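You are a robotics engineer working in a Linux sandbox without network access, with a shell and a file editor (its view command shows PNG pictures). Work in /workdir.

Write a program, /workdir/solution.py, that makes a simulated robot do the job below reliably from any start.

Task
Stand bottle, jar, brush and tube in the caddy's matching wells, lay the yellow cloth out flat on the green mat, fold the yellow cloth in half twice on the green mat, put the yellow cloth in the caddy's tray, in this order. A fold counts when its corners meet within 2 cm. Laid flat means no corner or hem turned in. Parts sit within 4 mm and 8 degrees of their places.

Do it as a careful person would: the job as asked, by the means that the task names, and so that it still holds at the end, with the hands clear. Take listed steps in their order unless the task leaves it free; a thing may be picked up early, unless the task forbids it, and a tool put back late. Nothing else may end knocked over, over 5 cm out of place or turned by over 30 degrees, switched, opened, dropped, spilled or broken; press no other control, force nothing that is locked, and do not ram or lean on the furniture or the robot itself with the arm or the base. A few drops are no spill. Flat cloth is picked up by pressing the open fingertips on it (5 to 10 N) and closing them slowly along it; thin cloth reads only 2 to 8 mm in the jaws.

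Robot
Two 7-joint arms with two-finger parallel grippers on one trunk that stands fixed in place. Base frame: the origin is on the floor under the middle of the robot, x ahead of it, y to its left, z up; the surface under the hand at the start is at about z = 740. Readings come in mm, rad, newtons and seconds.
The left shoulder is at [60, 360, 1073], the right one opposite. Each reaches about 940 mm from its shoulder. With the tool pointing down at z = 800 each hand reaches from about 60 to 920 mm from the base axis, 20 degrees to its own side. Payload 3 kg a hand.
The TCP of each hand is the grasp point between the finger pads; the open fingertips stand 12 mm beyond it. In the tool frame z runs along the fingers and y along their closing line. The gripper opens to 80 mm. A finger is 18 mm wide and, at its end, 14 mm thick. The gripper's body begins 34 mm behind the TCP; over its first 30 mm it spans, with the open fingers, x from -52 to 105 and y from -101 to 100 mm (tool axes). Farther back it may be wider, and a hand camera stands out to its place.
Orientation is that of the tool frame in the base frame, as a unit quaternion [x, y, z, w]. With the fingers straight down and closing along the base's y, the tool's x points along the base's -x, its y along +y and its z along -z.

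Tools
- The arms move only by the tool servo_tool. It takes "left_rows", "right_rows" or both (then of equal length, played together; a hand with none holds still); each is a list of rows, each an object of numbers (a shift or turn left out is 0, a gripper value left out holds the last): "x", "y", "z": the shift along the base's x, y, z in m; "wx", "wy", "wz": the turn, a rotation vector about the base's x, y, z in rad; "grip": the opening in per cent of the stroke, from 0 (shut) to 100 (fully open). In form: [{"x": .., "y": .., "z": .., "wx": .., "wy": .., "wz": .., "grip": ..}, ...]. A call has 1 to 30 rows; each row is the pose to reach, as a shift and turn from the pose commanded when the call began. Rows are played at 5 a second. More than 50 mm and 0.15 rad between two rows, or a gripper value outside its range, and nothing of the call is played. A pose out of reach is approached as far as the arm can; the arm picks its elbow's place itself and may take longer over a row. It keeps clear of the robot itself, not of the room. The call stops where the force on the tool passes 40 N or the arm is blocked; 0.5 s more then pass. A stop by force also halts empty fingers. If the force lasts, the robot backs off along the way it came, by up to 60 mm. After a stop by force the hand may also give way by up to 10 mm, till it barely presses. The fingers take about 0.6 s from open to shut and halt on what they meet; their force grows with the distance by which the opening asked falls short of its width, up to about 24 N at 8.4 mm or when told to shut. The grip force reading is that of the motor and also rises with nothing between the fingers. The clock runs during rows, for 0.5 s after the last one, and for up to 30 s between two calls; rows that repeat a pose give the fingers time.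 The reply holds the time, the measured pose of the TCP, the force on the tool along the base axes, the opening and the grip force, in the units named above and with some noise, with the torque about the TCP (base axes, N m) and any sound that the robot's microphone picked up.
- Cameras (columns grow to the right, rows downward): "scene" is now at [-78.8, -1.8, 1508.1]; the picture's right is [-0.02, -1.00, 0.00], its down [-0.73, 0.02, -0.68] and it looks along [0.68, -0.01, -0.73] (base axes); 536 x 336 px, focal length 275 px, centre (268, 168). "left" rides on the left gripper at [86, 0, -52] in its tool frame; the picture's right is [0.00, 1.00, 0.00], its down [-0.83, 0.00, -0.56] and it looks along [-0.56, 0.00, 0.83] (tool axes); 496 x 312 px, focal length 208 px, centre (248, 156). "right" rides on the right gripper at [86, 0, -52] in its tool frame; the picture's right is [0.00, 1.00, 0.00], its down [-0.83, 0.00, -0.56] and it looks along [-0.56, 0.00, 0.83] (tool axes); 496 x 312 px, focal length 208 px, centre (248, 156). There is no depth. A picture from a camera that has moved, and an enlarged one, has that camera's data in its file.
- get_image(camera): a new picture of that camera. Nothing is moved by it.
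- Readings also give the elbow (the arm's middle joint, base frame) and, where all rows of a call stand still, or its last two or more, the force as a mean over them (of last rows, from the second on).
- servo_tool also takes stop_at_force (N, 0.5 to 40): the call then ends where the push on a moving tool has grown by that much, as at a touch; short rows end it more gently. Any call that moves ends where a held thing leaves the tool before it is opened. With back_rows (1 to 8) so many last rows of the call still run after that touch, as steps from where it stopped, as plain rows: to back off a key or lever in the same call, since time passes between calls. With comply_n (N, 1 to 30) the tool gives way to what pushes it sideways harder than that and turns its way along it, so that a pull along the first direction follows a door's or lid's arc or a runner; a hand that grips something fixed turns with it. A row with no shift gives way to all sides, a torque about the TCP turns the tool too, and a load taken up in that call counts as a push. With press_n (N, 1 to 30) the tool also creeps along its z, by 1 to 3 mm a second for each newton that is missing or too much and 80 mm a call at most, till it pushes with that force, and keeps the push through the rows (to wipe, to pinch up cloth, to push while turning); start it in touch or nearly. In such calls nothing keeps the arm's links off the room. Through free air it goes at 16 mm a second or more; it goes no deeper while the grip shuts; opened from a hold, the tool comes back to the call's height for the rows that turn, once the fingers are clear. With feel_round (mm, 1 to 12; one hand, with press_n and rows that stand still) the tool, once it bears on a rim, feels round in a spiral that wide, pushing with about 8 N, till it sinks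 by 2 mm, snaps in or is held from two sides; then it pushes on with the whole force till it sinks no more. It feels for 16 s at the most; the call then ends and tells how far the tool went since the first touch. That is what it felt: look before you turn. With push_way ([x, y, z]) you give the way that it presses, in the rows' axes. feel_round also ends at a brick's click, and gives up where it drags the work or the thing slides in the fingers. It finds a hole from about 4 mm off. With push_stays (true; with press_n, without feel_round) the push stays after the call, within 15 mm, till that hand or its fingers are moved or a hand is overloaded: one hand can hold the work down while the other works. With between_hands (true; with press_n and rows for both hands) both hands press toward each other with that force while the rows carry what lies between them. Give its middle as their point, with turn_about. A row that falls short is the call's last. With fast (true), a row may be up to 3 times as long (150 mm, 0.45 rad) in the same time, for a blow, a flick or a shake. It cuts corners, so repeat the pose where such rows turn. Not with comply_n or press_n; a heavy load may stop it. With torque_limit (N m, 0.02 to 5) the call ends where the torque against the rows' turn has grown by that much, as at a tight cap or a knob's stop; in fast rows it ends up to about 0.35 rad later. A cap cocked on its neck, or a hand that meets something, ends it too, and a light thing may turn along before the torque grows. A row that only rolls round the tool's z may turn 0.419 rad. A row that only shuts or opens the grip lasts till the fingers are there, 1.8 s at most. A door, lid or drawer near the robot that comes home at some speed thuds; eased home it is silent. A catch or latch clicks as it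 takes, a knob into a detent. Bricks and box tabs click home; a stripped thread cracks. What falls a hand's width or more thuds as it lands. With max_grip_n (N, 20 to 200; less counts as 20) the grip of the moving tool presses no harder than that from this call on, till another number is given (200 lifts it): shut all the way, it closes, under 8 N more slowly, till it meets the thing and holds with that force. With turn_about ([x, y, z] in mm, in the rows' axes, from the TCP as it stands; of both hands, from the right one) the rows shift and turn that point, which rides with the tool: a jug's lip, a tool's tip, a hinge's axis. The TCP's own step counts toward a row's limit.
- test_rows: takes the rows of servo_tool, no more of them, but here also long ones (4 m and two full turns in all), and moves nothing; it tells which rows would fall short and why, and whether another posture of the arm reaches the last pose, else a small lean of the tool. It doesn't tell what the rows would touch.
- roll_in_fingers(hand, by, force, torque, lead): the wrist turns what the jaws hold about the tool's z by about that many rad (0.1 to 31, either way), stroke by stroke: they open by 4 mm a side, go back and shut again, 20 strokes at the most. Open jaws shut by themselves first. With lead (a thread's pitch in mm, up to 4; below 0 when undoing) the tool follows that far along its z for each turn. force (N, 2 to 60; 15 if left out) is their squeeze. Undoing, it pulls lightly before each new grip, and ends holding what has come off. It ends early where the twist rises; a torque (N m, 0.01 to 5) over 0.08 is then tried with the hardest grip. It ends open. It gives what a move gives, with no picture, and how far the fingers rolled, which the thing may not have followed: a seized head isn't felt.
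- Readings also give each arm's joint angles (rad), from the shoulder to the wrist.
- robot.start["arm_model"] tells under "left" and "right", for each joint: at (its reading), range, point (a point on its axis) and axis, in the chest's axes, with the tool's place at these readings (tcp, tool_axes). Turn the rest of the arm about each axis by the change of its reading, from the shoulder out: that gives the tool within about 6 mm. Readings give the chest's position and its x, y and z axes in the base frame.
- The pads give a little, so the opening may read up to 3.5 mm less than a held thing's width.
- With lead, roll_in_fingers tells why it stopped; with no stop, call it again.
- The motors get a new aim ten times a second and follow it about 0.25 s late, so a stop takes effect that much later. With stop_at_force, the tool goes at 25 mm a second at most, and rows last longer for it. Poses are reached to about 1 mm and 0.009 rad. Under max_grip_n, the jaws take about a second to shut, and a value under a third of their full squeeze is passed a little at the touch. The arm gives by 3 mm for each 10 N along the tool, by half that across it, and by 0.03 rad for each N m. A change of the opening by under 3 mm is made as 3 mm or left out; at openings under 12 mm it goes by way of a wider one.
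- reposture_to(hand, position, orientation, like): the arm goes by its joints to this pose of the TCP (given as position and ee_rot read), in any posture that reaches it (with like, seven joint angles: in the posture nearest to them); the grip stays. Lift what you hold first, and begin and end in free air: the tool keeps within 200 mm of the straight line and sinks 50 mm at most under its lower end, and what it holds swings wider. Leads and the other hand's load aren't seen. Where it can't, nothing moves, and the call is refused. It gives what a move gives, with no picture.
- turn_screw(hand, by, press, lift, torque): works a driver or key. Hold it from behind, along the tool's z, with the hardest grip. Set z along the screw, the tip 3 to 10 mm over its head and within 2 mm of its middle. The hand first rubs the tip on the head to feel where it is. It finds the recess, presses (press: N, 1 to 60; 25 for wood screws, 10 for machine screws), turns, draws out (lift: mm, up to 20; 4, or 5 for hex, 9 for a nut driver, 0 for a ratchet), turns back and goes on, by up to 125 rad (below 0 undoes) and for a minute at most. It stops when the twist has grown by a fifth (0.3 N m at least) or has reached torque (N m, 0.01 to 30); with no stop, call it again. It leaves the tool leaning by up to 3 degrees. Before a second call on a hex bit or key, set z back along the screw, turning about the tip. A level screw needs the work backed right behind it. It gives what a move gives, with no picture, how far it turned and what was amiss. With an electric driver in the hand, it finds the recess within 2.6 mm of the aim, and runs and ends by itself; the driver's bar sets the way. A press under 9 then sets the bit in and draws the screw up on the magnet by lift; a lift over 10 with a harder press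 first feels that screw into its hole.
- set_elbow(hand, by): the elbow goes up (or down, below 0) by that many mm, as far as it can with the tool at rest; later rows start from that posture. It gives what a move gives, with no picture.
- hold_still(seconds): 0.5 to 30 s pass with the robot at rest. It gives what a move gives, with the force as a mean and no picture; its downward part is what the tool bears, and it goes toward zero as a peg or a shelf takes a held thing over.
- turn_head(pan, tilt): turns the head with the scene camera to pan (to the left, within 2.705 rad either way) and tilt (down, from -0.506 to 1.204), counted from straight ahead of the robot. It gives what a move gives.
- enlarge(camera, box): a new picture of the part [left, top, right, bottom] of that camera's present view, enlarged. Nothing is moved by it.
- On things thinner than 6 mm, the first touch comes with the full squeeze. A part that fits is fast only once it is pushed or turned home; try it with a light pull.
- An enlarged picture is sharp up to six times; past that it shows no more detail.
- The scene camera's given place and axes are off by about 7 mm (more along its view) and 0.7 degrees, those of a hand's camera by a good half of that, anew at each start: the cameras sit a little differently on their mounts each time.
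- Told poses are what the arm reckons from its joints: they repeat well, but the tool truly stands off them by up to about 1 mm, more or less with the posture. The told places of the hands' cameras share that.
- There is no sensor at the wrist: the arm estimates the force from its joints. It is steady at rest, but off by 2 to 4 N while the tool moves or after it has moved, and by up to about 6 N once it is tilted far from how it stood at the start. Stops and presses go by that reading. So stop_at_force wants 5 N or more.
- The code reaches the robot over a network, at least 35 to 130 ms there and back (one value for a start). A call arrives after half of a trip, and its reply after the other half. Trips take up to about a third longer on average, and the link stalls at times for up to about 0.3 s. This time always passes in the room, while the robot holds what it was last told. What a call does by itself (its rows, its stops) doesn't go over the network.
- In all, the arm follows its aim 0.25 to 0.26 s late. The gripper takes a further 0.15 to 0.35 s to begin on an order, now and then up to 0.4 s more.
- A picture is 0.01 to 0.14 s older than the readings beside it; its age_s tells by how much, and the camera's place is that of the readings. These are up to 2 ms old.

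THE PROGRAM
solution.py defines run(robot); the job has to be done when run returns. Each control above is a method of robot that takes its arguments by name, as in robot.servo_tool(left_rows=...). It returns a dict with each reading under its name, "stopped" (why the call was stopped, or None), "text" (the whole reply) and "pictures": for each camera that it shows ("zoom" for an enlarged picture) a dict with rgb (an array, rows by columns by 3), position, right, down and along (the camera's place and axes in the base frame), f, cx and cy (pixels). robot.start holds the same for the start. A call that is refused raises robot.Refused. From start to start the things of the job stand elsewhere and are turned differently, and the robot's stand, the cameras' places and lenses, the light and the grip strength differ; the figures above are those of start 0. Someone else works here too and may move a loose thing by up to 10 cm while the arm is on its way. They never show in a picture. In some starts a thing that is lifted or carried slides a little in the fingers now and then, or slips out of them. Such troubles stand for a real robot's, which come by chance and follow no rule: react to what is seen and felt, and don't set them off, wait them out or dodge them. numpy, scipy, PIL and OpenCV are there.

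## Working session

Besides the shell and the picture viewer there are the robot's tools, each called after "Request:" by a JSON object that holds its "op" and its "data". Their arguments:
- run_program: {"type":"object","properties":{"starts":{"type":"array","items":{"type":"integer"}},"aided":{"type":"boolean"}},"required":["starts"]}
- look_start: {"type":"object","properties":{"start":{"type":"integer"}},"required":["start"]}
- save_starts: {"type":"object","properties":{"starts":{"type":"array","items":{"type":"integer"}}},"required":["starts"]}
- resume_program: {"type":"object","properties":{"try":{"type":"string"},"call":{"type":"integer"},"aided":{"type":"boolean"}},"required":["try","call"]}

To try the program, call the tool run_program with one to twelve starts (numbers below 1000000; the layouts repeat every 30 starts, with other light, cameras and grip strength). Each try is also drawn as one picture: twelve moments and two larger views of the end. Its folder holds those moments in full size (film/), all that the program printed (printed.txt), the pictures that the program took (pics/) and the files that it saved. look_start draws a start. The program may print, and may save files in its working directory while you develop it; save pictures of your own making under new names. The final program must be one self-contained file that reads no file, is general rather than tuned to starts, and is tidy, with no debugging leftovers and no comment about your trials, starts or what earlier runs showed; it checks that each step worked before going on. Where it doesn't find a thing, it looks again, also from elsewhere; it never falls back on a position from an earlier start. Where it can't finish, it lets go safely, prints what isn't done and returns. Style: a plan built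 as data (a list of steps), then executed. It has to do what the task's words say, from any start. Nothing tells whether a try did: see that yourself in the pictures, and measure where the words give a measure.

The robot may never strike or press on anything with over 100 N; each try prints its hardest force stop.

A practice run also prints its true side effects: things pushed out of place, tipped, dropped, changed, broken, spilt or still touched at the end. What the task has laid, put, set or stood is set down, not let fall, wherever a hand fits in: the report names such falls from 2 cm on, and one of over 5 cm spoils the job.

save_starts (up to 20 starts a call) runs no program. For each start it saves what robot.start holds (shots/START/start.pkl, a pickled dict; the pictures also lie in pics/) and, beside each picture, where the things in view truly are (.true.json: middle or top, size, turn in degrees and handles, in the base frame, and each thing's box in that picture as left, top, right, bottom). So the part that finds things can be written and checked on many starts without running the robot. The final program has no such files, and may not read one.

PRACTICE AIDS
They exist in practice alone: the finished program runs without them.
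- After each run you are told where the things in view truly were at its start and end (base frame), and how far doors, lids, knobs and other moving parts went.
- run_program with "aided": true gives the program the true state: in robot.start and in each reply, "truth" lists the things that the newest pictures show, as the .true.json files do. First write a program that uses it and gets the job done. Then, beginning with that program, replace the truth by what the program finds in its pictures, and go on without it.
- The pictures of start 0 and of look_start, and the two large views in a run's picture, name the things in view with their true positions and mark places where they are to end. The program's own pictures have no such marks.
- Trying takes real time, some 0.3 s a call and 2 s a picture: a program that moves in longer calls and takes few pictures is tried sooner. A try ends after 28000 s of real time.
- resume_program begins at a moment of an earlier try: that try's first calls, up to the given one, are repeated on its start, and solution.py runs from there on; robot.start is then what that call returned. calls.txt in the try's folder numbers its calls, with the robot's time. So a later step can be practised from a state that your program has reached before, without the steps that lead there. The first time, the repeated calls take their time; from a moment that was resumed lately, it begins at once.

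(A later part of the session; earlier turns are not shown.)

```bash
cd /workdir; cat src/60_flat.py; cat src/90_run.py
```

```text
# ---------------------------------------------------------------- laying the cloth out flat

# Ways of the hands across the mat, as (v, height).
FLICK = [(-70, 300), (5, 300), (80, 300), (60, 290), (20, 170), (-30, 125), (-70, 90), (-105, 55)]
OVER_THE_EDGE = [(-235, 290), (-235, 110)]
ACROSS_AND_BACK = [(-215, 75), (-150, 55), (0, 70), (70, 65), (45, 90), (-10, 65), (-40, 22)]
MOST_THROWS = 5
LEAST_LACK = 8.0
HEM_SLACK = 15.0


class Spreading(Holding):
    """All edges are laid towards the mat's near side, with the left hand at the caddy's end."""

    def __init__(self, bench):
        super().__init__(bench)
        self.cloth = None
        self.throws, self.last, self.failed = 0, None, None

    def lane(self, u):
        return Frame(self.bench.mat.at(u, 0), self.bench.mat.angle)

    def survey(self):
        """Looks for the cloth from above the mat, and from further along it where it does not show whole."""
        mat, sights, self.cloth = self.bench.mat, [], None
        self.bench.park(LEFT) if self.arms.span() > 320 else self.bench.park(*HANDS)
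        for u, v in ((-130, -150), (-330, -150), (70, -120), (-130, -20), (-330, 0)):
            self.bench.travel({RIGHT: reaching(RIGHT, pose(mat.at(u, v, 330), mat.angle + np.pi / 2))})
            self.arms.unwind(RIGHT)
            with suppress(Setback):
                rough = Silhouette(self.cameras.look(RIGHT), mat.origin, 700)
                margins = rough.outline + 30 * unit(rough.outline - rough.middle)
                sights.append(Silhouette(self.cameras.look(RIGHT, margins), rough.middle, 300))
                if sights[-1].is_border.all():
                    break
        if not sights:
            raise Setback("the cloth is not in sight")
        self.cloth = max(sights, key=lambda cloth: (cloth.is_border.all(), cloth.area))
        true_cloth(mat, "survey"); shape(self)  #D
        return self.cloth

    def edge(self, outward):
        """The tips at both ends of the edge that faces that way, each for its hand."""
        outline = self.cloth.outline
        return {hand: outline[np.argmax(outline @ (outward + SIDEWAYS[hand] * across(outward)))] for hand in HANDS}

    def is_whole(self, tips):
        """Whether the tips are the clean corners of a straight edge of full length."""
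        edge = edge_between(tips)
        try:
            self.fitted_together({hand: astride(hand, edge, tip) for hand, tip in tips.items()})
            corners = np.array([self.cloth.corner(-edge.v, SIDEWAYS[hand] * edge.u) for hand in HANDS])
        except Setback:
            return False
        line = np.linspace(*corners, 15)[2:-2]
        is_straight = self.cloth.covers(line + 24 * edge.v).all() and not self.cloth.covers(line - 26 * edge.v).any()
        if self.cloth.area > 0.85 * SIDE ** 2:
            with suppress(Setback):
                square = self.cloth.quadrilateral()
                nearest = np.argmin(np.linalg.norm(square - corners[:, None], axis=2), axis=1)
                log(" square gaps", self.cloth.gaps(square[nearest]))  #D
                if self.cloth.gaps(square[nearest]).max() > 14:
                    return False
        log(" whole", apart(*corners), self.cloth.gaps(corners), is_straight)  #D
        return is_straight and -48 < apart(*corners) - SIDE < 25 and self.cloth.gaps(corners).max() < 11

    def take_hem(self):
        """Pinches up the hem at some way from a corner, if it can where the cloth lies single."""
        choices = self.cloth.hem_pinches() + self.cloth.inner_pinches()
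        pinches = list(islice(filter(None, (self.fitted(RIGHT, pinch) for pinch in choices)), 5))
        for number, pinch in enumerate(pinches):
            for deeper in (0, 18):
                pinch = replace(pinch, point=pinch.point - deeper * pinch.outward)
                self.bench.travel({RIGHT: reaching(RIGHT, pinch.pose(80))}, {RIGHT: pinch.opening})
                if not self.pinch({RIGHT: pinch}):
                    if self.arms.width(RIGHT) < SINGLE_PLEAT or number >= min(3, len(pinches) - 1):
                        return
                    self.release(RIGHT)
                    break
        raise Setback("the cloth could not be pinched up")

    def trail_lowest_corner(self):
        """Lets the cloth hang from the right hand and draws its lowest corner out on the mat."""
        start, top = self.arms.position(RIGHT), self.bench.mat.at(-242, 42, 420)
        self.held[RIGHT].lean = 0.0
        self.carry({RIGHT: [level(start, TABLE + 300), level(start, TABLE + 420)]})
        self.held[RIGHT].yaw = np.pi / 2
        self.carry({RIGHT: [top]})
        self.arms.rest(1.0)
        self.cameras.look("scene"); true_cloth(self.bench.mat, "hang")  #D
        self.carry({RIGHT: [top - way * LEFTWARD - drop * UP for way, drop in ((0, 60), (15, 105), (130, 205), (295, 290))]})
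        return top - 60 * LEFTWARD

    def trail_next_corner(self):
        """Draws the cloth away from the robot between both hands, so that a corner next to the left one trails."""
        lane = Frame(self.bench.mat.at(-276, -136) + 170 * LEFTWARD, heading(-LEFTWARD))
        self.held[LEFT].yaw, self.held[LEFT].lean = -np.pi / 2, 0.0
        self.carry({hand: [self.arms.position(hand) + rise * UP, lane.at(u, 40, 300)]
                    for hand, rise, u in ((LEFT, 150, 0), (RIGHT, 60, 250))})
        span = self.stretch(420) - 10
        self.cameras.look("scene"); true_cloth(self.bench.mat, "curtain")  #D
        self.carry({hand: [lane.at(u, v, height) for v, height in ((0, 260), (30, 200), (160, 140))]
                    for hand, u in ((LEFT, 0), (RIGHT, span))})
        self.held[LEFT].lean = 0.45
        self.carry({LEFT: [lane.at(0, 262, 48)], RIGHT: [lane.at(span, 262, 25)]})
        self.release(RIGHT)
        return lane.at(170, 90)

    def find_an_edge(self):
        """Ends with two neighbouring corners of the crumpled cloth in the hands."""
        self.take_hem()
        self.take_tip(LEFT, self.trail_lowest_corner(), LEFTWARD)
        self.take_tip(RIGHT, self.trail_next_corner(), -AHEAD)

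    def hang(self, frame):
        """Lets the cloth hang taut between the hands, and gives their distance."""
        self.swing_round(frame)
        return self.stretch(280) - 6

    def trail_side(self):
        """Draws the held edge towards the caddy, so that the side at the right hand trails along the near side."""
        mat = self.bench.mat

        def station(u, turn, span):
            return Frame(mat.at(u, -138) - span / 2 * towards(mat.angle - turn), mat.angle - turn)

        span = self.hang(station(80, 0.7, 230))
        self.arms.rest(1.0)
        self.cameras.look("scene"); true_cloth(self.bench.mat, "preside")  #D
        self.lead([(station(u, turn, span), height)
                   for u, turn, height in ((55, 0.75, 240), (-60, 1.1, 130), (-165, 1.5, 45), (-208, 1.62, 20))], span, 25)
        self.unpinch()

    def throw_flat(self, tips):
        """Takes an edge, swings the opposite one out and lets the cloth settle."""
        lane = self.lane(-125)
        self.take_edge(tips)
        span = self.hang(Frame(lane.at(0, -50), lane.angle))
        self.flick(abreast(lane, span, FLICK))
        self.carry(abreast(lane, span, [(-122, 20)]), step=20)
        self.unpinch()

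    def turn_over(self, tips):
        """Draws the cloth up over the table's edge with its other face on top, and lays the held end back on it."""
        lane = self.lane(-130)
        self.take_edge(tips)
        span = self.hang(Frame(lane.at(0, -120), lane.angle))
        self.carry(abreast(lane, span, OVER_THE_EDGE))
        self.carry(abreast(lane, span, ACROSS_AND_BACK), step=25)
        self.unpinch()

    def smooth_across(self, outward, shares):
        """Strokes the cloth out along lines that run like the edge which faces that way, wherever it is too narrow."""
        edge, cloth = edge_between(self.edge(outward)), self.cloth
        extent, steps = edge.local(cloth.outline)[:, 1].max(), np.arange(-80.0, SIDE + 80)
        for share in shares:
            line = Frame(edge.at(0, 38 + share * (extent - 76)), edge.angle)
            tracks = [steps[cloth.covers(line.at(steps, v))] for v in (-26, 0, 26)]
            left, right = np.array([track[[0, -1]] for track in tracks if len(track) > 100]).T
            lack = SIDE - (right - left).min()
            log(" line", share, left, right, lack)  #D
            if lack > LEAST_LACK:
                for hand, here, there in ((LEFT, left, right), (RIGHT, right, left)):
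                    sign = SIDEWAYS[hand]
                    start = sign * ((sign * here).min() - 60)
                    end = sign * min((sign * here).max() + lack + 4, (sign * here).min() + 60)
                    anchors = [line.at(there[1] + sign * inset, v) for v in (0, -40, -80) for inset in (35, 65, 95, 125)]
                    with suppress(Setback):
                        self.stroke(hand, line, start, end, [p for p in anchors if cloth.covers(circle(p, 15)).all()])

    def smooth(self):
        log("ACT iron")  #D
        self.bench.park(RIGHT)
        self.smooth_across(-self.bench.mat.v, (0, 0.5, 1))
        self.smooth_across(-self.bench.mat.u, (0,))

    def spread(self):
        log("ACT spread")  #D
        self.find_an_edge()
        self.trail_side()
        self.throws = 0

    def throw_near_edge(self):
        log("ACT near")  #D
        self.throw_flat(self.edge(-self.bench.mat.v))

    def throw_side(self):
        log("ACT side")  #D
        self.throw_flat(self.edge(-self.bench.mat.u))

    def throw_turned_over(self):
        """Brings the far corners near with their other face on top, where they can be stroked out."""
        log("ACT flip")  #D
        self.turn_over(self.edge(-self.bench.mat.v))
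        self.survey()
        self.bench.park(RIGHT)
        self.smooth_across(-self.bench.mat.v, (0,))
        self.survey()
        self.throw_near_edge()

    def has_far_corner_turned_in(self):
        with suppress(Setback):
            return self.cloth.gaps(self.corners(self.cloth)[2:]).max() > 13
        return True

    def next_move(self):
        """What brings the cloth nearer to lying flat, from how it lies and what was done last."""
        openness = self.cloth.area / SIDE ** 2
        if self.last in (self.throw_near_edge, self.throw_side, self.throw_turned_over) and openness > 0.7:
            return self.smooth
        if self.throws >= MOST_THROWS:
            return self.spread
        if self.last == self.smooth and openness > 0.8:
            is_stuck = self.has_far_corner_turned_in() and self.throws % 2
            return self.throw_turned_over if is_stuck else self.throw_side
        if openness > 0.4 and self.failed != self.throw_near_edge and self.is_whole(self.edge(-self.bench.mat.v)):
            return self.throw_near_edge
        return self.spread

    def lay_out(self):
        if self.cloth is None:
            self.survey()
        move = self.next_move()
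        self.throws += 1 if move != self.smooth else 0
        self.last, self.failed = None, move
        move()
        self.last, self.failed = move, None

    def corners(self, cloth):
        """The corners, from the near one at the caddy's end on, counterclockwise."""
        corners = cloth.quadrilateral()
        return np.roll(corners, -np.argmin(corners @ (self.bench.mat.u + self.bench.mat.v)), 0)

    def rectangle(self, length, width, slack):
        """The corners of the cloth as last seen, where that was a rectangle of this size."""
        corners = self.corners(self.cloth)
        sides = np.sort(np.linalg.norm(corners - np.roll(corners, 1, 0), axis=1))
        if np.abs(sides - [width, width, length, length]).max() > slack:
            raise Setback(f"the sides of the cloth measure {', '.join(f'{side:.0f}' for side in sides)} mm")
        if np.abs(self.cloth.offsets(corners)).max() > HEM_SLACK:
            raise Setback("a hem of the cloth is out of line")
        return corners

    def expect(self, length, width, slack):
        """Looks whether the cloth lies on the mat as a rectangle of that size, and gives its corners."""
        self.survey()
        corners = self.rectangle(length, width, slack)
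        if not self.bench.is_over_mat(corners, 12):
            raise Setback("the cloth does not lie wholly on the mat")
        return corners

    def check_flat(self):
        corners = self.expect(SIDE, SIDE, 16)
        tips = np.array([self.cloth.tip(corner - self.cloth.middle) for corner in corners])
        gaps, sharpness = self.cloth.gaps(corners), self.cloth.sharpness(tips)
        log(" sharp", sharpness * 100)  #D
        if ((gaps > 12) | (sharpness < np.where(gaps > 9, 0.66, 0.645))).any():
            raise Setback("a corner of the cloth is turned in")
        if self.cloth.area < 0.97 * SIDE ** 2:
            raise Setback("the cloth lies in pleats")


# ---------------------------------------------------------------- the plan

TIME_LIMIT = 3000.0


@dataclass
class Step:
    """Both act and check raise a Setback where something is amiss."""
    name: str
    act: Callable
    check: Callable
    tries: int
    builds_on_last: bool = False


def make_plan(bench, stowing, folding):
    return [
        Step("find the mat, the caddy and the items", bench.look_round, bench.survey_caddy, 4),
        *[Step(f"stand the {item.name} in its well", partial(stowing.stand, item), partial(stowing.check, item),
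               tries=12, builds_on_last=item is not ITEMS[0]) for item in ITEMS],
        Step("find the cloth", bench.survey_mat, folding.survey, 3),
        Step("lay the cloth out flat on the mat", folding.lay_out, folding.check_flat, 120),
        Step("fold the cloth in half", partial(folding.fold, SINGLE_HEM), folding.check_first_fold, 40, builds_on_last=True),
        Step("turn the strip", folding.turn_strip, folding.check_strip, 40, builds_on_last=True),
        Step("fold the cloth in half again", partial(folding.fold, DOUBLE_HEM), folding.check_second_fold, 40, builds_on_last=True),
        Step("turn the packet", folding.turn_packet, folding.check_packet, 40, builds_on_last=True),
        Step("put the cloth in the tray", folding.put_away, folding.check_put_away, 6, builds_on_last=True),
        Step("leave all items in their wells", stowing.restore, partial(stowing.check, ITEMS[-1]), 6),
    ]


def succeeds(robot, name, *actions):
    try:
        for action in actions:
            action()
    except (Setback, robot.Refused) as trouble:
        setback(name, trouble)  #D
        return False
    return True


def execute(robot, plan, arms, recover):
    """Works through the plan. After a setback it goes back to the last step whose result is still there."""
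    index = 0
    while index < len(plan) and plan[index].tries > 0 and arms.readings["time"] < TIME_LIMIT:
        step = plan[index]
        step.tries -= 1
        if succeeds(robot, step.name, step.act):
            if succeeds(robot, step.name, step.check):
                done(step.name, arms)  #D
                index += 1
                continue
        else:
            succeeds(robot, "let go", recover)
            if not step.builds_on_last and succeeds(robot, step.name, step.check):
                index += 1
                continue
        while plan[index].builds_on_last and not succeeds(robot, plan[index - 1].name, plan[index - 1].check):
            index -= 1
    return plan[index:]


def run(robot):
    robot = prepare(robot)  #D
    bench = Bench(robot)
    stowing, folding = Stowing(bench), Folding(bench)
    plan = make_plan(bench, stowing, folding)
    plan = trimmed(plan, bench, folding)  #D
    left_over = execute(robot, plan, bench.arms, folding.let_go)
    succeeds(robot, "let go", folding.let_go)
    left_over = left_over[:1]  #D
    print("Not done: " + "; ".join(step.name for step in left_over) if left_over else "All is done.")
```

```bash
cd /workdir; cat src/10_base.py
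```

```text
"""Stands four things in a caddy's wells, then spreads a cloth on a mat, folds it twice and lays it in the tray.

Lengths are in mm and angles in rad, in the base frame. A pose is (x, y, z, lean x, lean y, yaw): the fingers
point down, are turned by the yaw (0: closing along y, camera towards the robot) and then lean that way.
"""
from contextlib import suppress
from dataclasses import dataclass, replace
from functools import cached_property, partial
from itertools import islice, product
from typing import Callable

import cv2
import numpy as np
from scipy import ndimage, optimize
from scipy.spatial.transform import Rotation

LEFT, RIGHT = "left", "right"
HANDS = (LEFT, RIGHT)
OTHER = {LEFT: RIGHT, RIGHT: LEFT}
UP = np.array([0.0, 0.0, 1.0])
TABLE = 740.0
FINGERTIP = 12.0
STROKE = 80.0
SHOULDER = {LEFT: np.array([60.0, 360.0, 1073.0]), RIGHT: np.array([60.0, -360.0, 1073.0])}
PARKING = {LEFT: (445.0, 420.0, 1050.0), RIGHT: (480.0, -450.0, 1050.0)}
YAW_RANGE = {LEFT: (-3.45, 1.9), RIGHT: (-1.9, 3.45)}
FINGERS_DOWN = Rotation.from_quat([0, 1, 0, 0])


class Setback(Exception):
    """A step went otherwise than meant; it may be tried again."""


# ---------------------------------------------------------------- geometry

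def unit(vector):
    return np.asarray(vector, float) / (np.linalg.norm(vector, axis=-1, keepdims=True) + 1e-9)


def heading(vector):
    return float(np.arctan2(vector[1], vector[0]))


def towards(angle):
    return np.array([np.cos(angle), np.sin(angle), 0.0])


def wrapped(angle):
    return (angle + np.pi) % (2 * np.pi) - np.pi


def level(point, z):
    return np.array([point[0], point[1], z], float)


def apart(a, b):
    """The distance of two points as seen from above."""
    return float(np.hypot(a[0] - b[0], a[1] - b[1]))


def pose(point, yaw, lean=0.0, lean_heading=0.0):
    return np.r_[point, lean * towards(lean_heading)[:2], yaw]


def shifted(p, shift):
    return np.r_[p[:3] + shift, p[3:]]


def rotation(p):
    return Rotation.from_rotvec([p[4], -p[3], 0]) * Rotation.from_euler("z", p[5]) * FINGERS_DOWN


def pose_of(point, turn, yaw):
    """The pose with that rotation, and with a yaw near the given one."""
    axis = turn.apply(UP)
    p = pose(point, 0.0, np.arccos(np.clip(-axis[2], -1, 1)), heading(axis))
    p[5] = yaw + wrapped((turn.inv() * rotation(p)).as_rotvec()[2] - yaw)
    return p


def bearing(hand, point):
    return heading(np.asarray(point)[:2] - SHOULDER[hand][:2])


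def within_reach(hand, p, spare=19.0):
    """The wrist lies 207 mm behind the TCP and 88 mm to its side, at most 719 mm from the shoulder."""
    axis = rotation(p).apply(UP)
    arm = p[:3] - 207 * axis - SHOULDER[hand]
    along = arm @ axis
    return np.hypot(np.linalg.norm(arm - along * axis) - 88, along) < 719 - spare


def ranged(hand, point, least, most):
    """The point, or the nearest one that lies within these distances from the shoulder as seen from above."""
    distance = apart(point, SHOULDER[hand])
    return point + (np.clip(distance, least, most) - distance) * towards(bearing(hand, point))


def reaching(hand, p):
    """The pose, with the fingers leant away from the shoulder as little as the arm needs to get there."""
    for lean in np.arange(0, 1.2, 0.03):
        leant = p + pose(np.zeros(3), 0.0, lean, bearing(hand, p))
        if within_reach(hand, leant):
            return leant
    raise Setback(f"a place is beyond the reach of the {hand} hand")


def yaw_choices(hand, point, yaw, period=2 * np.pi):
    """The turns that equal the yaw up to the period and that the wrist can make at this point."""
    low, high = bearing(hand, point) + np.array(YAW_RANGE[hand])
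    return [y for y in yaw + period * np.arange(-5, 6) if low <= y <= high]


@dataclass
class Frame:
    """A level frame: u runs along its heading, v to the left of that, heights count from the table."""
    origin: np.ndarray
    angle: float

    @property
    def u(self):
        return towards(self.angle)

    @property
    def v(self):
        return towards(self.angle + np.pi / 2)

    def at(self, u, v, height=0.0):
        u, v, height = (np.asarray(a, float)[..., None] for a in (u, v, height))
        return level(self.origin, TABLE) + u * self.u + v * self.v + height * UP

    def local(self, point):
        offset = np.asarray(point)[..., :2] - self.origin[:2]
        return np.stack([offset @ self.u[:2], offset @ self.v[:2]], -1)


# ---------------------------------------------------------------- arms

class Arms:
    """Moves the hands along paths of poses and keeps the newest readings."""

    def __init__(self, robot):
        self.robot = robot
        self.readings = robot.start
        self.yaw = {hand: 0.0 for hand in HANDS}
        self.grip_limit = 200

    def position(self, hand):
        return np.array(self.readings[f"{hand}_position"], float)

    def rotation(self, hand):
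        return Rotation.from_quat(self.readings[f"{hand}_ee_rot"])

    def width(self, hand):
        return self.readings[f"{hand}_gripper_width"]

    def squeeze(self, hand):
        return self.readings[f"{hand}_grip_force"]

    def force(self, hand):
        return np.array(self.readings[f"{hand}_wrist_force"], float)

    def height(self, hand):
        return self.position(hand)[2] - TABLE

    def span(self):
        return apart(*map(self.position, HANDS))

    def holds(self, hand):
        return self.width(hand) > 0.7 and self.squeeze(hand) > 2

    def pose(self, hand):
        return pose_of(self.position(hand), self.rotation(hand), self.yaw[hand])

    def play(self, rows, **options):
        """One call of servo_tool; gives the reason of a stop, or None."""
        self.readings = self.robot.servo_tool(**{f"{hand}_rows": r for hand, r in rows.items()}, **options)
        trace(self, rows, options)  #D
        return self.readings["stopped"]

    def jaws(self, openings, **options):
        """Goes through the openings (mm; one or a list for each hand) without moving the arms."""
        return self.play({hand: [{"grip": float(100 * w / STROKE)} for w in np.atleast_1d(widths)]
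                          for hand, widths in openings.items()}, **options)

    def rest(self, seconds):
        self.readings = self.robot.hold_still(seconds=seconds)

    def is_twisted(self, hand):
        """Whether the upper arm or the forearm has rolled far from the plain posture."""
        angles = self.readings[f"{hand}_joint angles"]
        return abs(angles[2]) > 0.45 or abs(angles[4]) > 1.5

    def reposture(self, hand, p):
        """Takes an arm to a pose by its joints, in the plain posture if there is one. Only in free air."""
        plain = [bearing(hand, p), 0.0, 0.0, 2.1, 0.0, 1.0, float(bearing(hand, p) - p[5])]
        with suppress(self.robot.Refused):
            self.readings = self.robot.reposture_to(hand=hand, position=p[:3].tolist(),
                                                    orientation=rotation(p).as_quat().tolist(), like=plain)
            self.yaw[hand] = p[5]
        log(" unwound", hand, self.readings["time"], np.array(self.readings[f"{hand}_joint angles"]))  #D

    def unwind(self, hand):
        if self.is_twisted(hand):
            self.reposture(hand, self.pose(hand))

    def move(self, paths, step=45.0, gently=False, dwell=0, opening=None, may_stop=False, **options):
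        """Leads each hand through its poses, by at most step mm a row. Gives the reason of a stop, or None."""
        ways = {hand: np.vstack([self.pose(hand), np.atleast_2d(path)]) for hand, path in paths.items()}
        costs = np.max([[self._rows_needed(a, b, step) for a, b in zip(way, way[1:])] for way in ways.values()], 0)
        marks = np.r_[0, np.cumsum(costs)]
        count = int(np.ceil(marks[-1])) + (3 if gently else 0)
        speeds = np.minimum(np.minimum(np.arange(count) + 1, count - np.arange(count)), 4 if gently else 1)
        times = marks[-1] * np.r_[0, np.cumsum(speeds) / speeds.sum(), [1] * dwell]
        samples = {hand: np.stack([np.interp(times, marks, column) for column in way.T], 1)
                   for hand, way in ways.items()}
        return self.follow(samples, opening, may_stop, **options)

    def follow(self, samples, opening=None, may_stop=False, **options):
        """Plays one row for each pose but the first, which is where the hand stands."""
        for first in range(0, max(map(len, samples.values())) - 1, 30):
            parts = {hand: np.array(poses[first:first + 31]) for hand, poses in samples.items()}
            stop = self.play({hand: [self._row(poses[0], p, (opening or {}).get(hand)) for p in poses[1:]]
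                              for hand, poses in parts.items()}, **options)
            for hand, poses in parts.items():
                self._follow_yaw(hand, poses)
            if stop and may_stop:
                return stop
            if stop or not all(self._is_at(hand, poses[-1]) for hand, poses in parts.items()):
                raise Setback(stop or "an arm fell short of its aim")
        return None

    def perform(self, paths, openings):
        """Plays one row for each pose, with the opening that belongs to it."""
        stop = self.play({hand: [self._row(self.pose(hand), p, opening) for p, opening in zip(path, openings)]
                          for hand, path in paths.items()})
        if stop:
            raise Setback(stop)

    def shift(self, hands, shift, **options):
        return self.move({hand: shifted(self.pose(hand), shift) for hand in hands}, **options)

    def _is_at(self, hand, p):
        turn = (self.rotation(hand) * rotation(p).inv()).magnitude()
        return np.linalg.norm(self.position(hand) - p[:3]) < 12 and turn < 0.1

    def _follow_yaw(self, hand, poses):
        misfits = [np.linalg.norm(p[:3] - self.position(hand))
                   + 300 * (self.rotation(hand) * rotation(p).inv()).magnitude() for p in poses]
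        self.yaw[hand] = poses[int(np.argmin(misfits)), 5]

    @staticmethod
    def _rows_needed(a, b, step):
        turn = 20 * max((rotation(p + (b - a) / 20) * rotation(p).inv()).magnitude() for p in (a, (a + b) / 2, b))
        return max(np.linalg.norm(b[:3] - a[:3]) / step, turn / 0.14, 1e-3)

    @staticmethod
    def _row(start, p, opening):
        change = np.r_[(p[:3] - start[:3]) / 1000, (rotation(p) * rotation(start).inv()).as_rotvec()]
        row = dict(zip(("x", "y", "z", "wx", "wy", "wz"), map(float, change)))
        if opening is not None:
            row["grip"] = float(100 * opening / STROKE)
        return row


# ---------------------------------------------------------------- pictures

class View:
    """A picture with its camera."""

    def __init__(self, picture, shift=0.0, white=None):
        self.rgb = np.asarray(picture["rgb"], np.float32)
        self.white = self._brightest_tone() if white is None else white
        self.position = np.array(picture["position"], float) + shift
        self.axes = np.array([picture["right"], picture["down"], picture["along"]], float)
        self.focal = picture["f"]
        self.centre = np.array([picture["cx"], picture["cy"]], float)
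        self.hidden = np.zeros(self.rgb.shape[:2], np.float32)

    def _brightest_tone(self):
        light = self.rgb.sum(2)
        low, high = np.percentile(light, [85, 97])
        return np.median(self.rgb[(light >= low) & (light <= high)], 0)

    @cached_property
    def tones(self):
        """Logarithms, against white, of each pixel's lightness, of red over green and of blue over green."""
        r, g, b = np.moveaxis(np.log((cv2.GaussianBlur(self.rgb, (0, 0), 0.6) + 6) / (self.white + 6)), -1, 0)
        return np.dstack([(r + g + b) / 3, r - g, b - g]).astype(np.float32)

    def likeness(self, tone):
        """How well each pixel fits a tone, from 0 to 1."""
        shaded, lit, spread = np.array(tone, np.float32)
        offset, way = (self.tones - shaded) / spread, (lit - shaded) / spread
        nearest = np.clip(offset @ way / (way @ way), 0, 1)[..., None] * way
        return np.exp(-0.5 * ((offset - nearest) ** 2).sum(2))

    def project(self, points):
        seen = (np.asarray(points, float) - self.position) @ self.axes.T
        return self.centre + self.focal * seen[..., :2] / np.maximum(seen[..., 2:], 1.0)

    def rays(self, pixels):
        slopes = (np.asarray(pixels, float) - self.centre) / self.focal
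        return np.concatenate([slopes, np.ones_like(slopes[..., :1])], -1) @ self.axes

    def on_level(self, pixels, z):
        rays = self.rays(pixels)
        return self.position + rays * (z - self.position[2]) / rays[..., 2:]

    def sample(self, image, points, outside=0.0):
        """The image's values where a grid of points shows in it."""
        pixels = (self.project(points) - 0.5).astype(np.float32)
        return cv2.remap(image, pixels[..., 0], pixels[..., 1], cv2.INTER_LINEAR, borderValue=(outside,) * 4)

    def hide(self, points):
        """Marks what lies behind the hull of the points as not shown."""
        if ((points - self.position) @ self.axes[2]).min() > 20:
            cv2.fillConvexPoly(self.hidden, cv2.convexHull(self.project(points).astype(np.int32)), 1.0)

    def shows(self, points):
        return self.sample(self.hidden, points, outside=1.0) < 0.01


class Grid:
    """A square raster in a level frame, for pictures that are redrawn as seen from straight above."""

    def __init__(self, frame, half, cell):
        self.frame, self.cell = frame, cell
        self.steps = np.arange(-half, half + cell / 2, cell)

    def points(self, height):
        return self.frame.at(*np.meshgrid(self.steps, self.steps), height)

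    def place(self, column_row, height=0.0):
        u, v = np.moveaxis(self.steps[0] + self.cell * np.asarray(column_row, float), -1, 0)
        return self.frame.at(u, v, height)


class Cameras:
    """Takes pictures, and corrects each hand camera's place by where it sees the finger pads."""

    PADS_APART = 94.0
    PADS_MIDDLE = np.array([-2.6, 0.2, 3.6])

    def __init__(self, arms):
        self.arms = arms
        self.error = {hand: np.zeros(3) for hand in HANDS}
        self.white = {}

    def look(self, camera, around=None):
        """A picture; enlarged to the given points, if there are any."""
        shift = self.arms.rotation(camera).apply(self.error[camera]) if camera in HANDS else 0.0
        view = View(self.arms.robot.get_image(camera=camera)["pictures"][camera], shift, self.white.get(camera))
        if around is not None:
            pixels, size = view.project(around), view.rgb.shape[1::-1]
            box = np.r_[np.clip(pixels.min(0), 0, np.subtract(size, 20)), np.clip(pixels.max(0), 20, size)]
            reply = self.arms.robot.enlarge(camera=camera, box=[int(b) for b in box])
            view = View(reply["pictures"]["zoom"], shift, view.white)
        for hand in HANDS:
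            self._hide_fingers(view, hand)
        keep(self.arms, camera, view)  #D
        return view

    def calibrate(self, hand):
        """The jaws have to be open, before a ground that is lighter than the pads, with the table in view."""
        self.error[hand] = np.zeros(3)
        self.white.pop(hand, None)
        view = self.look(hand)
        light = cv2.GaussianBlur(view.rgb.max(2), (0, 0), 0.7)
        middles, areas = [], []
        for left, right in ((95, 200), (296, 400)):
            part = light[190:305, left:right]
            dark = ndimage.binary_opening(part < 1.3 * np.percentile(part, 5) + 22, np.ones((3, 3)))
            rows, columns = np.nonzero(largest_patch(dark))
            middles.append([columns.mean() + left + 0.5, rows.mean() + 190.5])
            areas.append(len(rows))
        rays = view.rays(middles)
        seen = view.position + rays.mean(0) * self.PADS_APART / np.linalg.norm(rays[0] - rays[1])
        error = self.PADS_MIDDLE - self.arms.rotation(hand).inv().apply(seen - self.arms.position(hand))
        shapes = np.array(areas) / (middles[1][0] - middles[0][0]) ** 2
        log("error", hand, error, shapes * 1000)  #D
        if np.linalg.norm(error) > 22 or shapes.min() < 0.034 or shapes.max() > 0.05:
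            raise Setback(f"the {hand} camera does not show the finger pads clearly")
        self.error[hand], self.white[hand] = error, view.white

    def _hide_fingers(self, view, hand):
        gap = self.arms.width(hand) / 2
        for side in (-1, 1):
            tip = [(x, side * (gap + y), FINGERTIP + 2) for x in (-11, 11) for y in (-2, 17)]
            root = [(x, side * (gap + y), -30) for x in (-20, 24) for y in (-2, 40)]
            view.hide(self.arms.position(hand) + self.arms.rotation(hand).apply(tip + root))


def largest_patch(mask):
    labels, count = ndimage.label(mask)
    return labels == 1 + np.argmax(np.bincount(labels.ravel(), minlength=2)[1:]) if count else mask
```

```bash
cd /workdir; cat src/50_hold.py; cat src/40_shape.py; cat dev/build.sh; cat dev/x_cloth.py
```

```text
# ---------------------------------------------------------------- holding the cloth

AHEAD, LEFTWARD = towards(0.0), towards(np.pi / 2)
SINGLE_PLEAT = 2.8
STROKE_PRESS, STROKE_LIFT, STROKE_OPENING, ANCHOR_SINK = 6.0, 0.5, 44.0, 4.0


def edge_between(corners):
    return Frame(corners[LEFT], heading(corners[RIGHT] - corners[LEFT]))


def middle_between(corners):
    return Frame((corners[LEFT] + corners[RIGHT]) / 2, edge_between(corners).angle)


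def abreast(frame, span, profile):
    """Ways for both hands, on either side of the frame's origin, through (v, height) pairs."""
    return {hand: [frame.at(SIDEWAYS[hand] * span / 2, v, height) for v, height in profile] for hand in HANDS}


def arc(start, end, height):
    """Stations from one frame to another."""
    turn = wrapped(end.angle - start.angle)
    return [(Frame(start.origin + t * (end.origin - start.origin), start.angle + t * turn), height)
            for t in np.linspace(0, 1, 7)]


class Holding:
    """Pinches the cloth up from the table, carries it and lets it go."""

    def __init__(self, bench):
        self.bench, self.arms, self.cameras = bench, bench.arms, bench.cameras
        self.held = {}

    def look(self, hand, near, half, cell=1.0):
        view = self.cameras.look(hand)
        true_cloth(self.bench.mat, sys._getframe(1).f_code.co_name.strip("<>"))  #D
        return Silhouette(view, near, half, cell)

    def fitted(self, hand, pinch, beside=None, origin=None):
        """The pinch, turned and leant as little as it takes to get there from the origin, clear of all; or None."""
        changes = [(askew, lean) for askew in (0.0, 0.25, -0.25, 0.5, -0.5)
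                   for lean in (pinch.lean, 0.0, 0.12, -0.12, 0.24, -0.24, 0.33, -0.36, -0.5)]
        way = [pinch.point] if origin is None else np.linspace(pinch.point, origin, 6)
        for askew, lean in sorted(changes, key=lambda change: 1.5 * abs(change[0]) + abs(change[1] - pinch.lean)):
            for yaw in yaw_choices(hand, pinch.point, pinch.yaw + askew):
                choice = replace(pinch, yaw=yaw, lean=lean)
                if all(self._is_feasible(hand, replace(choice, point=point), beside) for point in way):
                    return choice
        return None

    def _is_feasible(self, hand, pinch, beside):
        body, fingers = hand_points(pinch.pose(14), pinch.opening)
        return (within_reach(hand, pinch.pose(14), 4) and self.bench.room(np.vstack([body, fingers])) > 8
                and self.bench.mat.local(pinch.point)[1] > -self.bench.mat_half[1]
                and (beside is None or min(gap_between({hand: pinch.pose(h), OTHER[hand]: beside}) for h in (14, 62)) > 12))

    def pinch(self, pinches, press=10.0):
        """Presses the open fingertips on the cloth and closes them along it. Gives the hands that caught nothing."""
        self._press(pinches, press)
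        return self._shut(pinches, press)

    def _slide_outer_fingers(self, pinches, widths, press):
        rows = {hand: [dict(zip("xyz", map(float, (width - self.arms.width(hand)) / 2000 * p.outward)),
                            grip=float(100 * width / STROKE)) for width in widths(p)] for hand, p in pinches.items()}
        self.arms.play(rows, press_n=press)

    def _press(self, pinches, press):
        openings = {hand: p.opening for hand, p in pinches.items()}
        self.arms.move({hand: p.pose(42) for hand, p in pinches.items()}, step=20, opening=openings)
        self.arms.move({hand: p.pose(22) for hand, p in pinches.items()}, step=5, stop_at_force=15, may_stop=True)
        self.arms.jaws({hand: [opening] * 6 for hand, opening in openings.items()}, press_n=press)

    def _shut(self, pinches, press):
        zs = [self.arms.height(hand) for hand in pinches]  #D
        self.arms.jaws({hand: [0, 0] for hand in pinches}, press_n=press, max_grip_n=20)
        self.arms.shift(pinches, 10 * UP, step=5, may_stop=True)
        self.arms.jaws({hand: [0, 0] for hand in pinches}, max_grip_n=200)
        self.cameras.look("scene"); true_cloth(self.bench.mat, "pinched")  #D
        for z, (hand, p) in zip(zs, pinches.items()): log(" pinch", hand, self.arms.readings["time"], self.bench.mat.local(p.point), p.opening, "lean", p.lean, "z", z, "w", self.arms.width(hand), self.arms.squeeze(hand), "OK" if self.arms.holds(hand) else "MISS")  #D
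        self.held.update({hand: p for hand, p in pinches.items() if self.arms.holds(hand)})
        return [hand for hand in pinches if hand not in self.held]

    def stroke(self, hand, line, start, end, anchors):
        """One hand holds the cloth down at one of the anchors, while the other strokes along a frame's u."""
        outward = SIDEWAYS[hand] * line.u
        ends = (Pinch(line.at(u, 0), line.v, STROKE_OPENING, heading(-outward)) for u in np.linspace(end, start, 12)[:6])
        last = next(filter(None, (self.fitted(hand, pinch, origin=line.at(start, 0)) for pinch in ends)), None)
        if last is None:
            log(" no stroke", hand)  #D
            return
        first = replace(last, point=line.at(start, 0))
        anchor = self._anchor(OTHER[hand], anchors, heading(outward), first.pose(22))
        log(" stroke", hand, self.bench.mat.local(first.point), self.bench.mat.local(last.point), round(abs(end - start)), round(first.lean, 2), anchor is not None and self.bench.mat.local(anchor), anchor is not None and anchor[3:5] * 10)  #D
        if anchor is None:
            return
        poses, openings = {hand: first.pose(22), OTHER[hand]: anchor}, {hand: STROKE_OPENING, OTHER[hand]: 0}
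        self.bench.travel({h: shifted(p, 25 * UP) for h, p in poses.items()}, openings)
        self.arms.move(poses, step=8, stop_at_force=15, may_stop=True)
        self.arms.jaws({h: [opening] * 6 for h, opening in openings.items()}, press_n=STROKE_PRESS)
        self.arms.shift([OTHER[hand]], -ANCHOR_SINK * UP, may_stop=True)
        self.arms.shift([hand], last.point - first.point + STROKE_LIFT * UP, step=8, stop_at_force=22, may_stop=True)
        log("  stroked", *[(self.bench.mat.local(self.arms.position(h)).round().tolist(), round(float(self.arms.height(h)), 1), self.arms.force(h).tolist()) for h in poses])  #D
        self.arms.shift(HANDS, 40 * UP, step=20)
        self.cameras.look("scene"); true_cloth(self.bench.mat, "stroked")  #D

    def _anchor(self, hand, points, yaw, beside):
        """The pose of a hand whose shut fingers hold down one of the points, clear of the other hand; or None."""
        for point, lean, turn in product(points, (0.2, 0.36), (0.0, 0.4, -0.4)):
            for choice in yaw_choices(hand, point, yaw + turn):
                with suppress(Setback):
                    p = reaching(hand, pose(level(point, TABLE + 22), choice, lean, yaw))
                    if (np.hypot(*p[3:5]) < 0.55 and gap_between({hand: p, OTHER[hand]: beside}) > 12
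                            and self.bench.room(np.vstack(hand_points(shifted(p, -8 * UP), 0))) > 8):
                        return p
        return None

    def take_tip(self, hand, near, direction):
        """Pinches astride the tip that points that way, further in after each miss."""
        pinch = Pinch(near, direction, STROKE, heading(-direction))
        for attempt in range(3):
            for height, half in ((150, 200), (70, 90))[min(attempt, 1):]:
                self.bench.travel({hand: reaching(hand, pinch.pose(height))})
                cloth = self.look(hand, pinch.point, half)
                pinch = cloth.corner_pinch(cloth.tip(direction), 40 + 6 * attempt, 10 + 3 * attempt)
                log(" tip", self.bench.mat.local(pinch.point), round(np.degrees(heading(pinch.outward))), round(apart(pinch.point, self.arms.position(OTHER[hand]))))  #D
                pinch = self.fitted(hand, pinch, beside=self.arms.pose(OTHER[hand]))
                if pinch is None:
                    raise Setback("a tip of the cloth lies out of reach")
            if not self.pinch({hand: pinch}):
                return
        raise Setback("a tip of the cloth could not be pinched up")

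    def fitted_together(self, pinches):
        pinches = dict(pinches)
        for hand in pinches:
            beside = pinches[OTHER[hand]].pose(14) if OTHER[hand] in pinches else self.arms.pose(OTHER[hand])
            pinches[hand] = self.fitted(hand, pinches[hand], beside)
            if pinches[hand] is None:
                raise Setback("the cloth lies out of reach")
        return pinches

    def take_edge(self, corners):
        """Hovers over both corners of an edge, aims anew from there and pinches across them; again after a miss."""
        edge = edge_between(corners)
        pinches = {hand: astride(hand, edge, corner) for hand, corner in corners.items()}
        for attempt in range(4):
            hovering = {hand: reaching(hand, p.pose(62)) for hand, p in self.fitted_together(pinches).items()}
            self.bench.travel(hovering, dict.fromkeys(pinches, 60))
            aimed = {}
            for hand, pinch in pinches.items():
                corner = self.look(hand, pinch.point + 30 * pinch.outward, 70, 0.5).corner(-edge.v, SIDEWAYS[hand] * edge.u)
                aimed[hand] = astride(hand, edge, corner, 3 * attempt)
                if apart(aimed[hand].point, pinch.point) > 35:
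                    raise Setback("the cloth is no longer where it lay")
            pinches = {hand: aimed[hand] for hand in self.pinch(self.fitted_together(aimed))}
            if not pinches:
                return
        raise Setback("the cloth could not be pinched up")

    def holding_pose(self, hand, point):
        return reaching(hand, self.held[hand].pose(point[2] - TABLE, point))

    def carry(self, ways, step=40.0):
        """Leads the holding hands through points."""
        self.arms.move({hand: [self.holding_pose(hand, point) for point in way] for hand, way in ways.items()},
                       step=step, gently=True)
        self.check_hold()

    def check_hold(self):
        if not all(self.arms.holds(hand) for hand in self.held):
            raise Setback("the cloth slipped out of the fingers")

    def lead(self, stations, span, step=35.0):
        """Leads the edge that both hands hold through stations: each a frame at the edge's middle and a height."""
        paths = {hand: [] for hand in HANDS}
        for edge, height in stations:
            for hand, (point,) in abreast(edge, span, [(0, height)]).items():
                held, aim = self.held[hand], astride(hand, edge, point, slant=0.58)
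                held.yaw, held.lean, held.outward = held.yaw + wrapped(aim.yaw - held.yaw), aim.lean, aim.outward
                paths[hand].append(self.holding_pose(hand, point))
        self.arms.move(paths, step=step, gently=True)
        self.check_hold()

    def swing_round(self, frame):
        """Lifts the edge that both hands hold and swings it round till it lies along the frame's u."""
        edge = middle_between({hand: self.arms.position(hand) for hand in HANDS})
        self.lead(arc(Frame(edge.at(0, 50), edge.angle), frame, 300), np.clip(self.arms.span(), 185, 220))

    def stretch(self, most):
        """Draws the right hand away from the left till the cloth is taut, and gives their distance."""
        away = unit(level(self.arms.position(RIGHT) - self.arms.position(LEFT), 0))
        farthest = reaching(RIGHT, shifted(self.arms.pose(RIGHT), (most - self.arms.span()) * away))
        self.arms.move({RIGHT: farthest}, step=5, stop_at_force=6, may_stop=True)
        log(" stretch", self.arms.readings["time"], self.arms.span())  #D
        self.check_hold()
        return self.arms.span()

    def flick(self, ways):
        """Goes through the points row by row, quickly and without turning the hands, so that the cloth swings."""
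        samples = {}
        for hand, way in ways.items():
            farthest = max(way, key=lambda point: apart(point, SHOULDER[hand]))
            samples[hand] = [np.r_[point, self.holding_pose(hand, farthest)[3:]] for point in way]
        self.arms.move({hand: poses[0] for hand, poses in samples.items()}, step=25, gently=True)
        self.arms.rest(2.0)
        self.cameras.look("scene"); true_cloth(self.bench.mat, "preflick"); swing_test(self, samples)  #D
        self.arms.follow(samples, fast=True)
        self.check_hold()

    def unpinch(self, hands=HANDS, press=6.0):
        """Sets the fingertips down and spreads the pleats out flat again, outwards, as the jaws open."""
        pinches = {hand: self.held.pop(hand) for hand in hands}
        self.arms.jaws({hand: [0] * 6 for hand in hands}, press_n=press)
        self._slide_outer_fingers(pinches, lambda p: np.linspace(13, min(p.opening + 4, STROKE), 8), press)
        self.arms.shift(hands, 45 * UP, step=15)

    def release(self, *hands):
        self.arms.jaws(dict.fromkeys(hands, 24))
        self.held = {hand: pinch for hand, pinch in self.held.items() if hand not in hands}

    def let_go(self):
        """Puts down on the mat what the hands still hold, and takes them aside."""
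        self.held = {hand: pinch for hand, pinch in self.held.items() if self.arms.holds(hand)}
        if self.held and not all(self._is_low_over_mat(hand) for hand in self.held):
            self._bring_over_mat(RIGHT if RIGHT in self.held else LEFT)
        if self.held:
            hands = list(self.held)
            with suppress(Setback):
                self.arms.shift(hands, (min(map(self.arms.height, hands)) - 30) * -UP, step=5, stop_at_force=10)
            self.release(*hands)
            self._rise(hands)
        self.bench.park(*HANDS)

    def _rise(self, hands):
        """Goes straight up, so that cloth which clings to a finger falls back where it lay."""
        with suppress(Setback):
            self.arms.move({hand: reaching(hand, shifted(self.arms.pose(hand), 330 * UP)) for hand in hands}, dwell=4)

    def _is_low_over_mat(self, hand):
        return self.arms.height(hand) < 70 and self.bench.is_over_mat(self.arms.position(hand))

    def _bring_over_mat(self, hand):
        mat = self.bench.mat
        if OTHER[hand] in self.held:
            self.release(OTHER[hand])
        with suppress(Setback):
            self.bench.park(OTHER[hand])
        for attempt in range(3):
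            with suppress(Setback):
                self.held[hand].lean = 0.0
                self.carry({hand: [level(self.arms.position(hand), TABLE + 380 - 60 * attempt), mat.at(-130, 50, 330)]})
                self.carry({hand: [mat.at(-150, 10, 200), mat.at(-190, -90, 50)]})
            if self._is_low_over_mat(hand) or not self.arms.holds(hand):
                return
# ---------------------------------------------------------------- the cloth's outline

SIDE = 292.0
HEM_INSET, CORNER_INSET = 4.0, 21.5
SIDEWAYS = {LEFT: -1.0, RIGHT: 1.0}


def across(direction):
    return np.cross(UP, direction)


@dataclass
class Pinch:
    """Where the jaws close on the cloth, the way out of it from there, and how the hand stands for that."""
    point: np.ndarray
    outward: np.ndarray
    opening: float
    yaw: float
    lean: float = 0.0

    def pose(self, height, point=None):
        return pose(level(self.point if point is None else point, TABLE + height), self.yaw, self.lean, self.yaw)


def astride(hand, edge, corner, deeper=0.0, slant=np.pi / 4):
    """The pinch across a corner. The edge is a frame with u from its left corner to its right one."""
    sideways = SIDEWAYS[hand] * edge.u
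    outward = np.sin(slant) * sideways - np.cos(slant) * edge.v
    yaw = heading(np.sin(slant) * edge.v - np.cos(slant) * sideways)
    return Pinch(corner + (CORNER_INSET + deeper) * (edge.v - sideways), outward, 40.0 + deeper, yaw, 0.12)


class Silhouette:
    """The yellow cloth as one picture shows it, redrawn on the table."""

    def __init__(self, view, near, half=520, cell=1.0, height=2.0):
        self.grid, self.height = Grid(Frame(near, 0.0), half, cell), height
        points = self.grid.points(height)
        red, blue = view.tones[..., 1], view.tones[..., 2]
        yellowness = np.where(red < 0.55, red - blue, 0) * (1 - view.hidden)
        sheen = ndimage.binary_erosion(yellowness > 0.28, iterations=2)
        yellow = view.sample(np.maximum(yellowness, sheen), points) > 0.6
        self.mask = ndimage.binary_fill_holes(largest_patch(ndimage.binary_opening(yellow, np.ones((3, 3)))))
        self.area = self.mask.sum() * cell ** 2
        if self.area < 400:
            raise Setback("the cloth is not in sight")
        contours, _ = cv2.findContours(self.mask.astype(np.uint8), cv2.RETR_EXTERNAL, cv2.CHAIN_APPROX_NONE)
        cells = max(contours, key=len)[:, 0]
        self.outline = self.grid.place(cells, height)
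        self.is_border = ndimage.binary_erosion(view.shows(points), iterations=4)[cells[:, 1], cells[:, 0]]
        self.inside = points[self.mask]
        self.middle = self.inside.mean(0)

    def covers(self, points):
        cells = (self.grid.frame.local(points) - self.grid.steps[0]) / self.grid.cell
        return ndimage.map_coordinates(self.mask, [cells[..., 1], cells[..., 0]], order=0)

    def tip(self, direction):
        """The point of the outline that lies farthest that way."""
        index = np.argmax(self.outline @ direction)
        if not self.is_border[index]:
            raise Setback("the end of the cloth is out of sight")
        return self.outline[index]

    def corner(self, outward, sideways):
        """Where the two edges that face these ways meet, from their last centimetres."""
        tip = self.tip(outward + sideways)
        along, aside = (self.outline - tip) @ outward, (self.outline - tip) @ sideways
        front = along[(aside < -6) & (aside > -36) & (along > -25) & self.is_border]
        side = aside[(along < -6) & (along > -36) & (aside > -25) & self.is_border]
        if min(len(front), len(side)) < 5:
            raise Setback("a corner of the cloth is out of shape")
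        return tip + np.percentile(front, 60) * outward + np.percentile(side, 60) * sideways

    def sharpness(self, points):
        """How much of the ground around each point is bare: a half on an edge, three quarters on a corner."""
        disc = np.vstack([circle(np.zeros(3), radius) for radius in (8, 16, 24, 32)])
        return 1 - self.covers(points[:, None] + disc).mean(1)

    def hem_pinches(self, opening=42.0, offset=66.0):
        """Pinches on the outline, some way clockwise from its tips; first those by sharp tips near the right arm."""
        sharpness = ndimage.gaussian_filter1d(self.sharpness(self.outline), 2, mode="wrap")
        peaks = sharpness == ndimage.maximum_filter1d(sharpness, int(60 / self.grid.cell), mode="wrap")
        ranked = []
        for index in np.flatnonzero(peaks):
            onward = np.roll(self.outline, -index, 0)
            stretch = onward[:1 + np.argmax(np.linalg.norm(onward - self.outline[index], axis=1) > offset)]
            ring = circle(stretch[-1], 22)
            if len(stretch) > 20 and 0.2 < self.covers(ring).mean() < 0.8:
                outward = unit(stretch[-1] - ring[self.covers(ring)].mean(0))
                bend = np.abs((stretch - stretch[0]) @ across(unit(stretch[-1] - stretch[0]))).max()
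                pinch = Pinch(stretch[-1] - HEM_INSET * outward, outward, opening, heading(outward) % np.pi - np.pi / 2)
                ranked.append((sharpness[index] - bend / 150 - apart(pinch.point, SHOULDER[RIGHT]) / 1500, pinch))
        return [pinch for _, pinch in sorted(ranked, key=lambda entry: -entry[0])]

    def inner_pinches(self, opening=42.0):
        """Pinches well within the outline, in all directions; first those near the right arm."""
        depth = ndimage.distance_transform_edt(self.mask)[self.mask] * self.grid.cell
        points = self.inside[depth > min(25, depth.max() - 5)]
        points = points[np.argsort(np.linalg.norm(points - SHOULDER[RIGHT], axis=1))[::len(points) // 6 + 1]]
        return [Pinch(point, across(towards(yaw)), opening, yaw)
                for point in points for yaw in bearing(RIGHT, point) + np.array([0.0, 0.8, -0.8, 1.6])]

    def corner_pinch(self, tip, opening, overlap):
        """A pinch astride the tip, as near to it as each finger finds so much cloth to stand on."""
        outward = unit(tip - self.inside[np.linalg.norm(self.inside - tip, axis=1) < 55].mean(0))
        sideways = np.arange(-45.0, 46.0)
        for depth in np.arange(20, opening / 2 + overlap + 16):
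            chord = sideways[self.covers(tip - depth * outward + sideways[:, None] * across(outward))]
            if len(chord) >= opening + 2 * overlap:
                break
        middle = np.clip(chord.mean(), -8, 8) if len(chord) else 0.0
        return Pinch(tip - depth * outward + middle * across(outward), outward, opening, heading(-outward))

    def quadrilateral(self):
        """The corners, counterclockwise, in which four straight lines along the outline meet."""
        outline = self.outline[:, :2]
        corners = cv2.boxPoints(cv2.minAreaRect(outline.astype(np.float32))).astype(float)
        corners = corners[np.argsort([heading(corner - self.middle[:2]) for corner in corners])]
        for reach in (30, 10):
            lines = []
            for a, b in zip(corners, np.roll(corners, -1, 0)):
                along, off = turned(outline - a, -heading(b - a)).T
                near = outline[(np.abs(along / apart(a, b) - 0.5) < 0.36) & (np.abs(off) < reach)]
                if len(near) < 20:
                    raise Setback("the cloth has no four straight edges")
                dx, dy, x, y = cv2.fitLine(near.astype(np.float32), cv2.DIST_HUBER, 0, 0.01, 0.01).ravel()
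                lines.append(np.cross([x, y, 1], [x + dx, y + dy, 1]))
            meetings = np.cross(np.roll(lines, 1, 0), lines)
            corners = meetings[:, :2] / meetings[:, 2:]
        return np.c_[corners, np.full(4, TABLE + self.height)]

    def offsets(self, corners):
        """How far each point of the outline lies within the quadrilateral."""
        polygon = corners[:, :2].astype(np.float32)
        return np.array([cv2.pointPolygonTest(polygon, (float(x), float(y)), True) for x, y, _ in self.outline])

    def raggedness(self, corners):
        """How far the outline swerves near each corner, as it does where layers fail to meet."""
        offsets, distances = self.offsets(corners), np.linalg.norm(self.outline - corners[:, None], axis=2)
        return np.array([np.ptp(offsets[row < row.min() + 38]) for row in distances])

    def gaps(self, corners):
        """How far the outline stays from each corner."""
        return np.linalg.norm(self.outline - corners[:, None], axis=2).min(1)


#!/bin/bash
# dev/build.sh [extra.py]: dev build (with logging);  dev/build.sh final : clean build
cd /workdir
if [ "$1" = final ]; then cat src/*.py | grep -v '#D$' > solution.py
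else cat src/*.py dev/dbg.py dev/ids.py "$@" > solution.py; fi
python -m py_compile solution.py
TIME_LIMIT=1400; LOOPS=3; ITEMS_TOO=True
```

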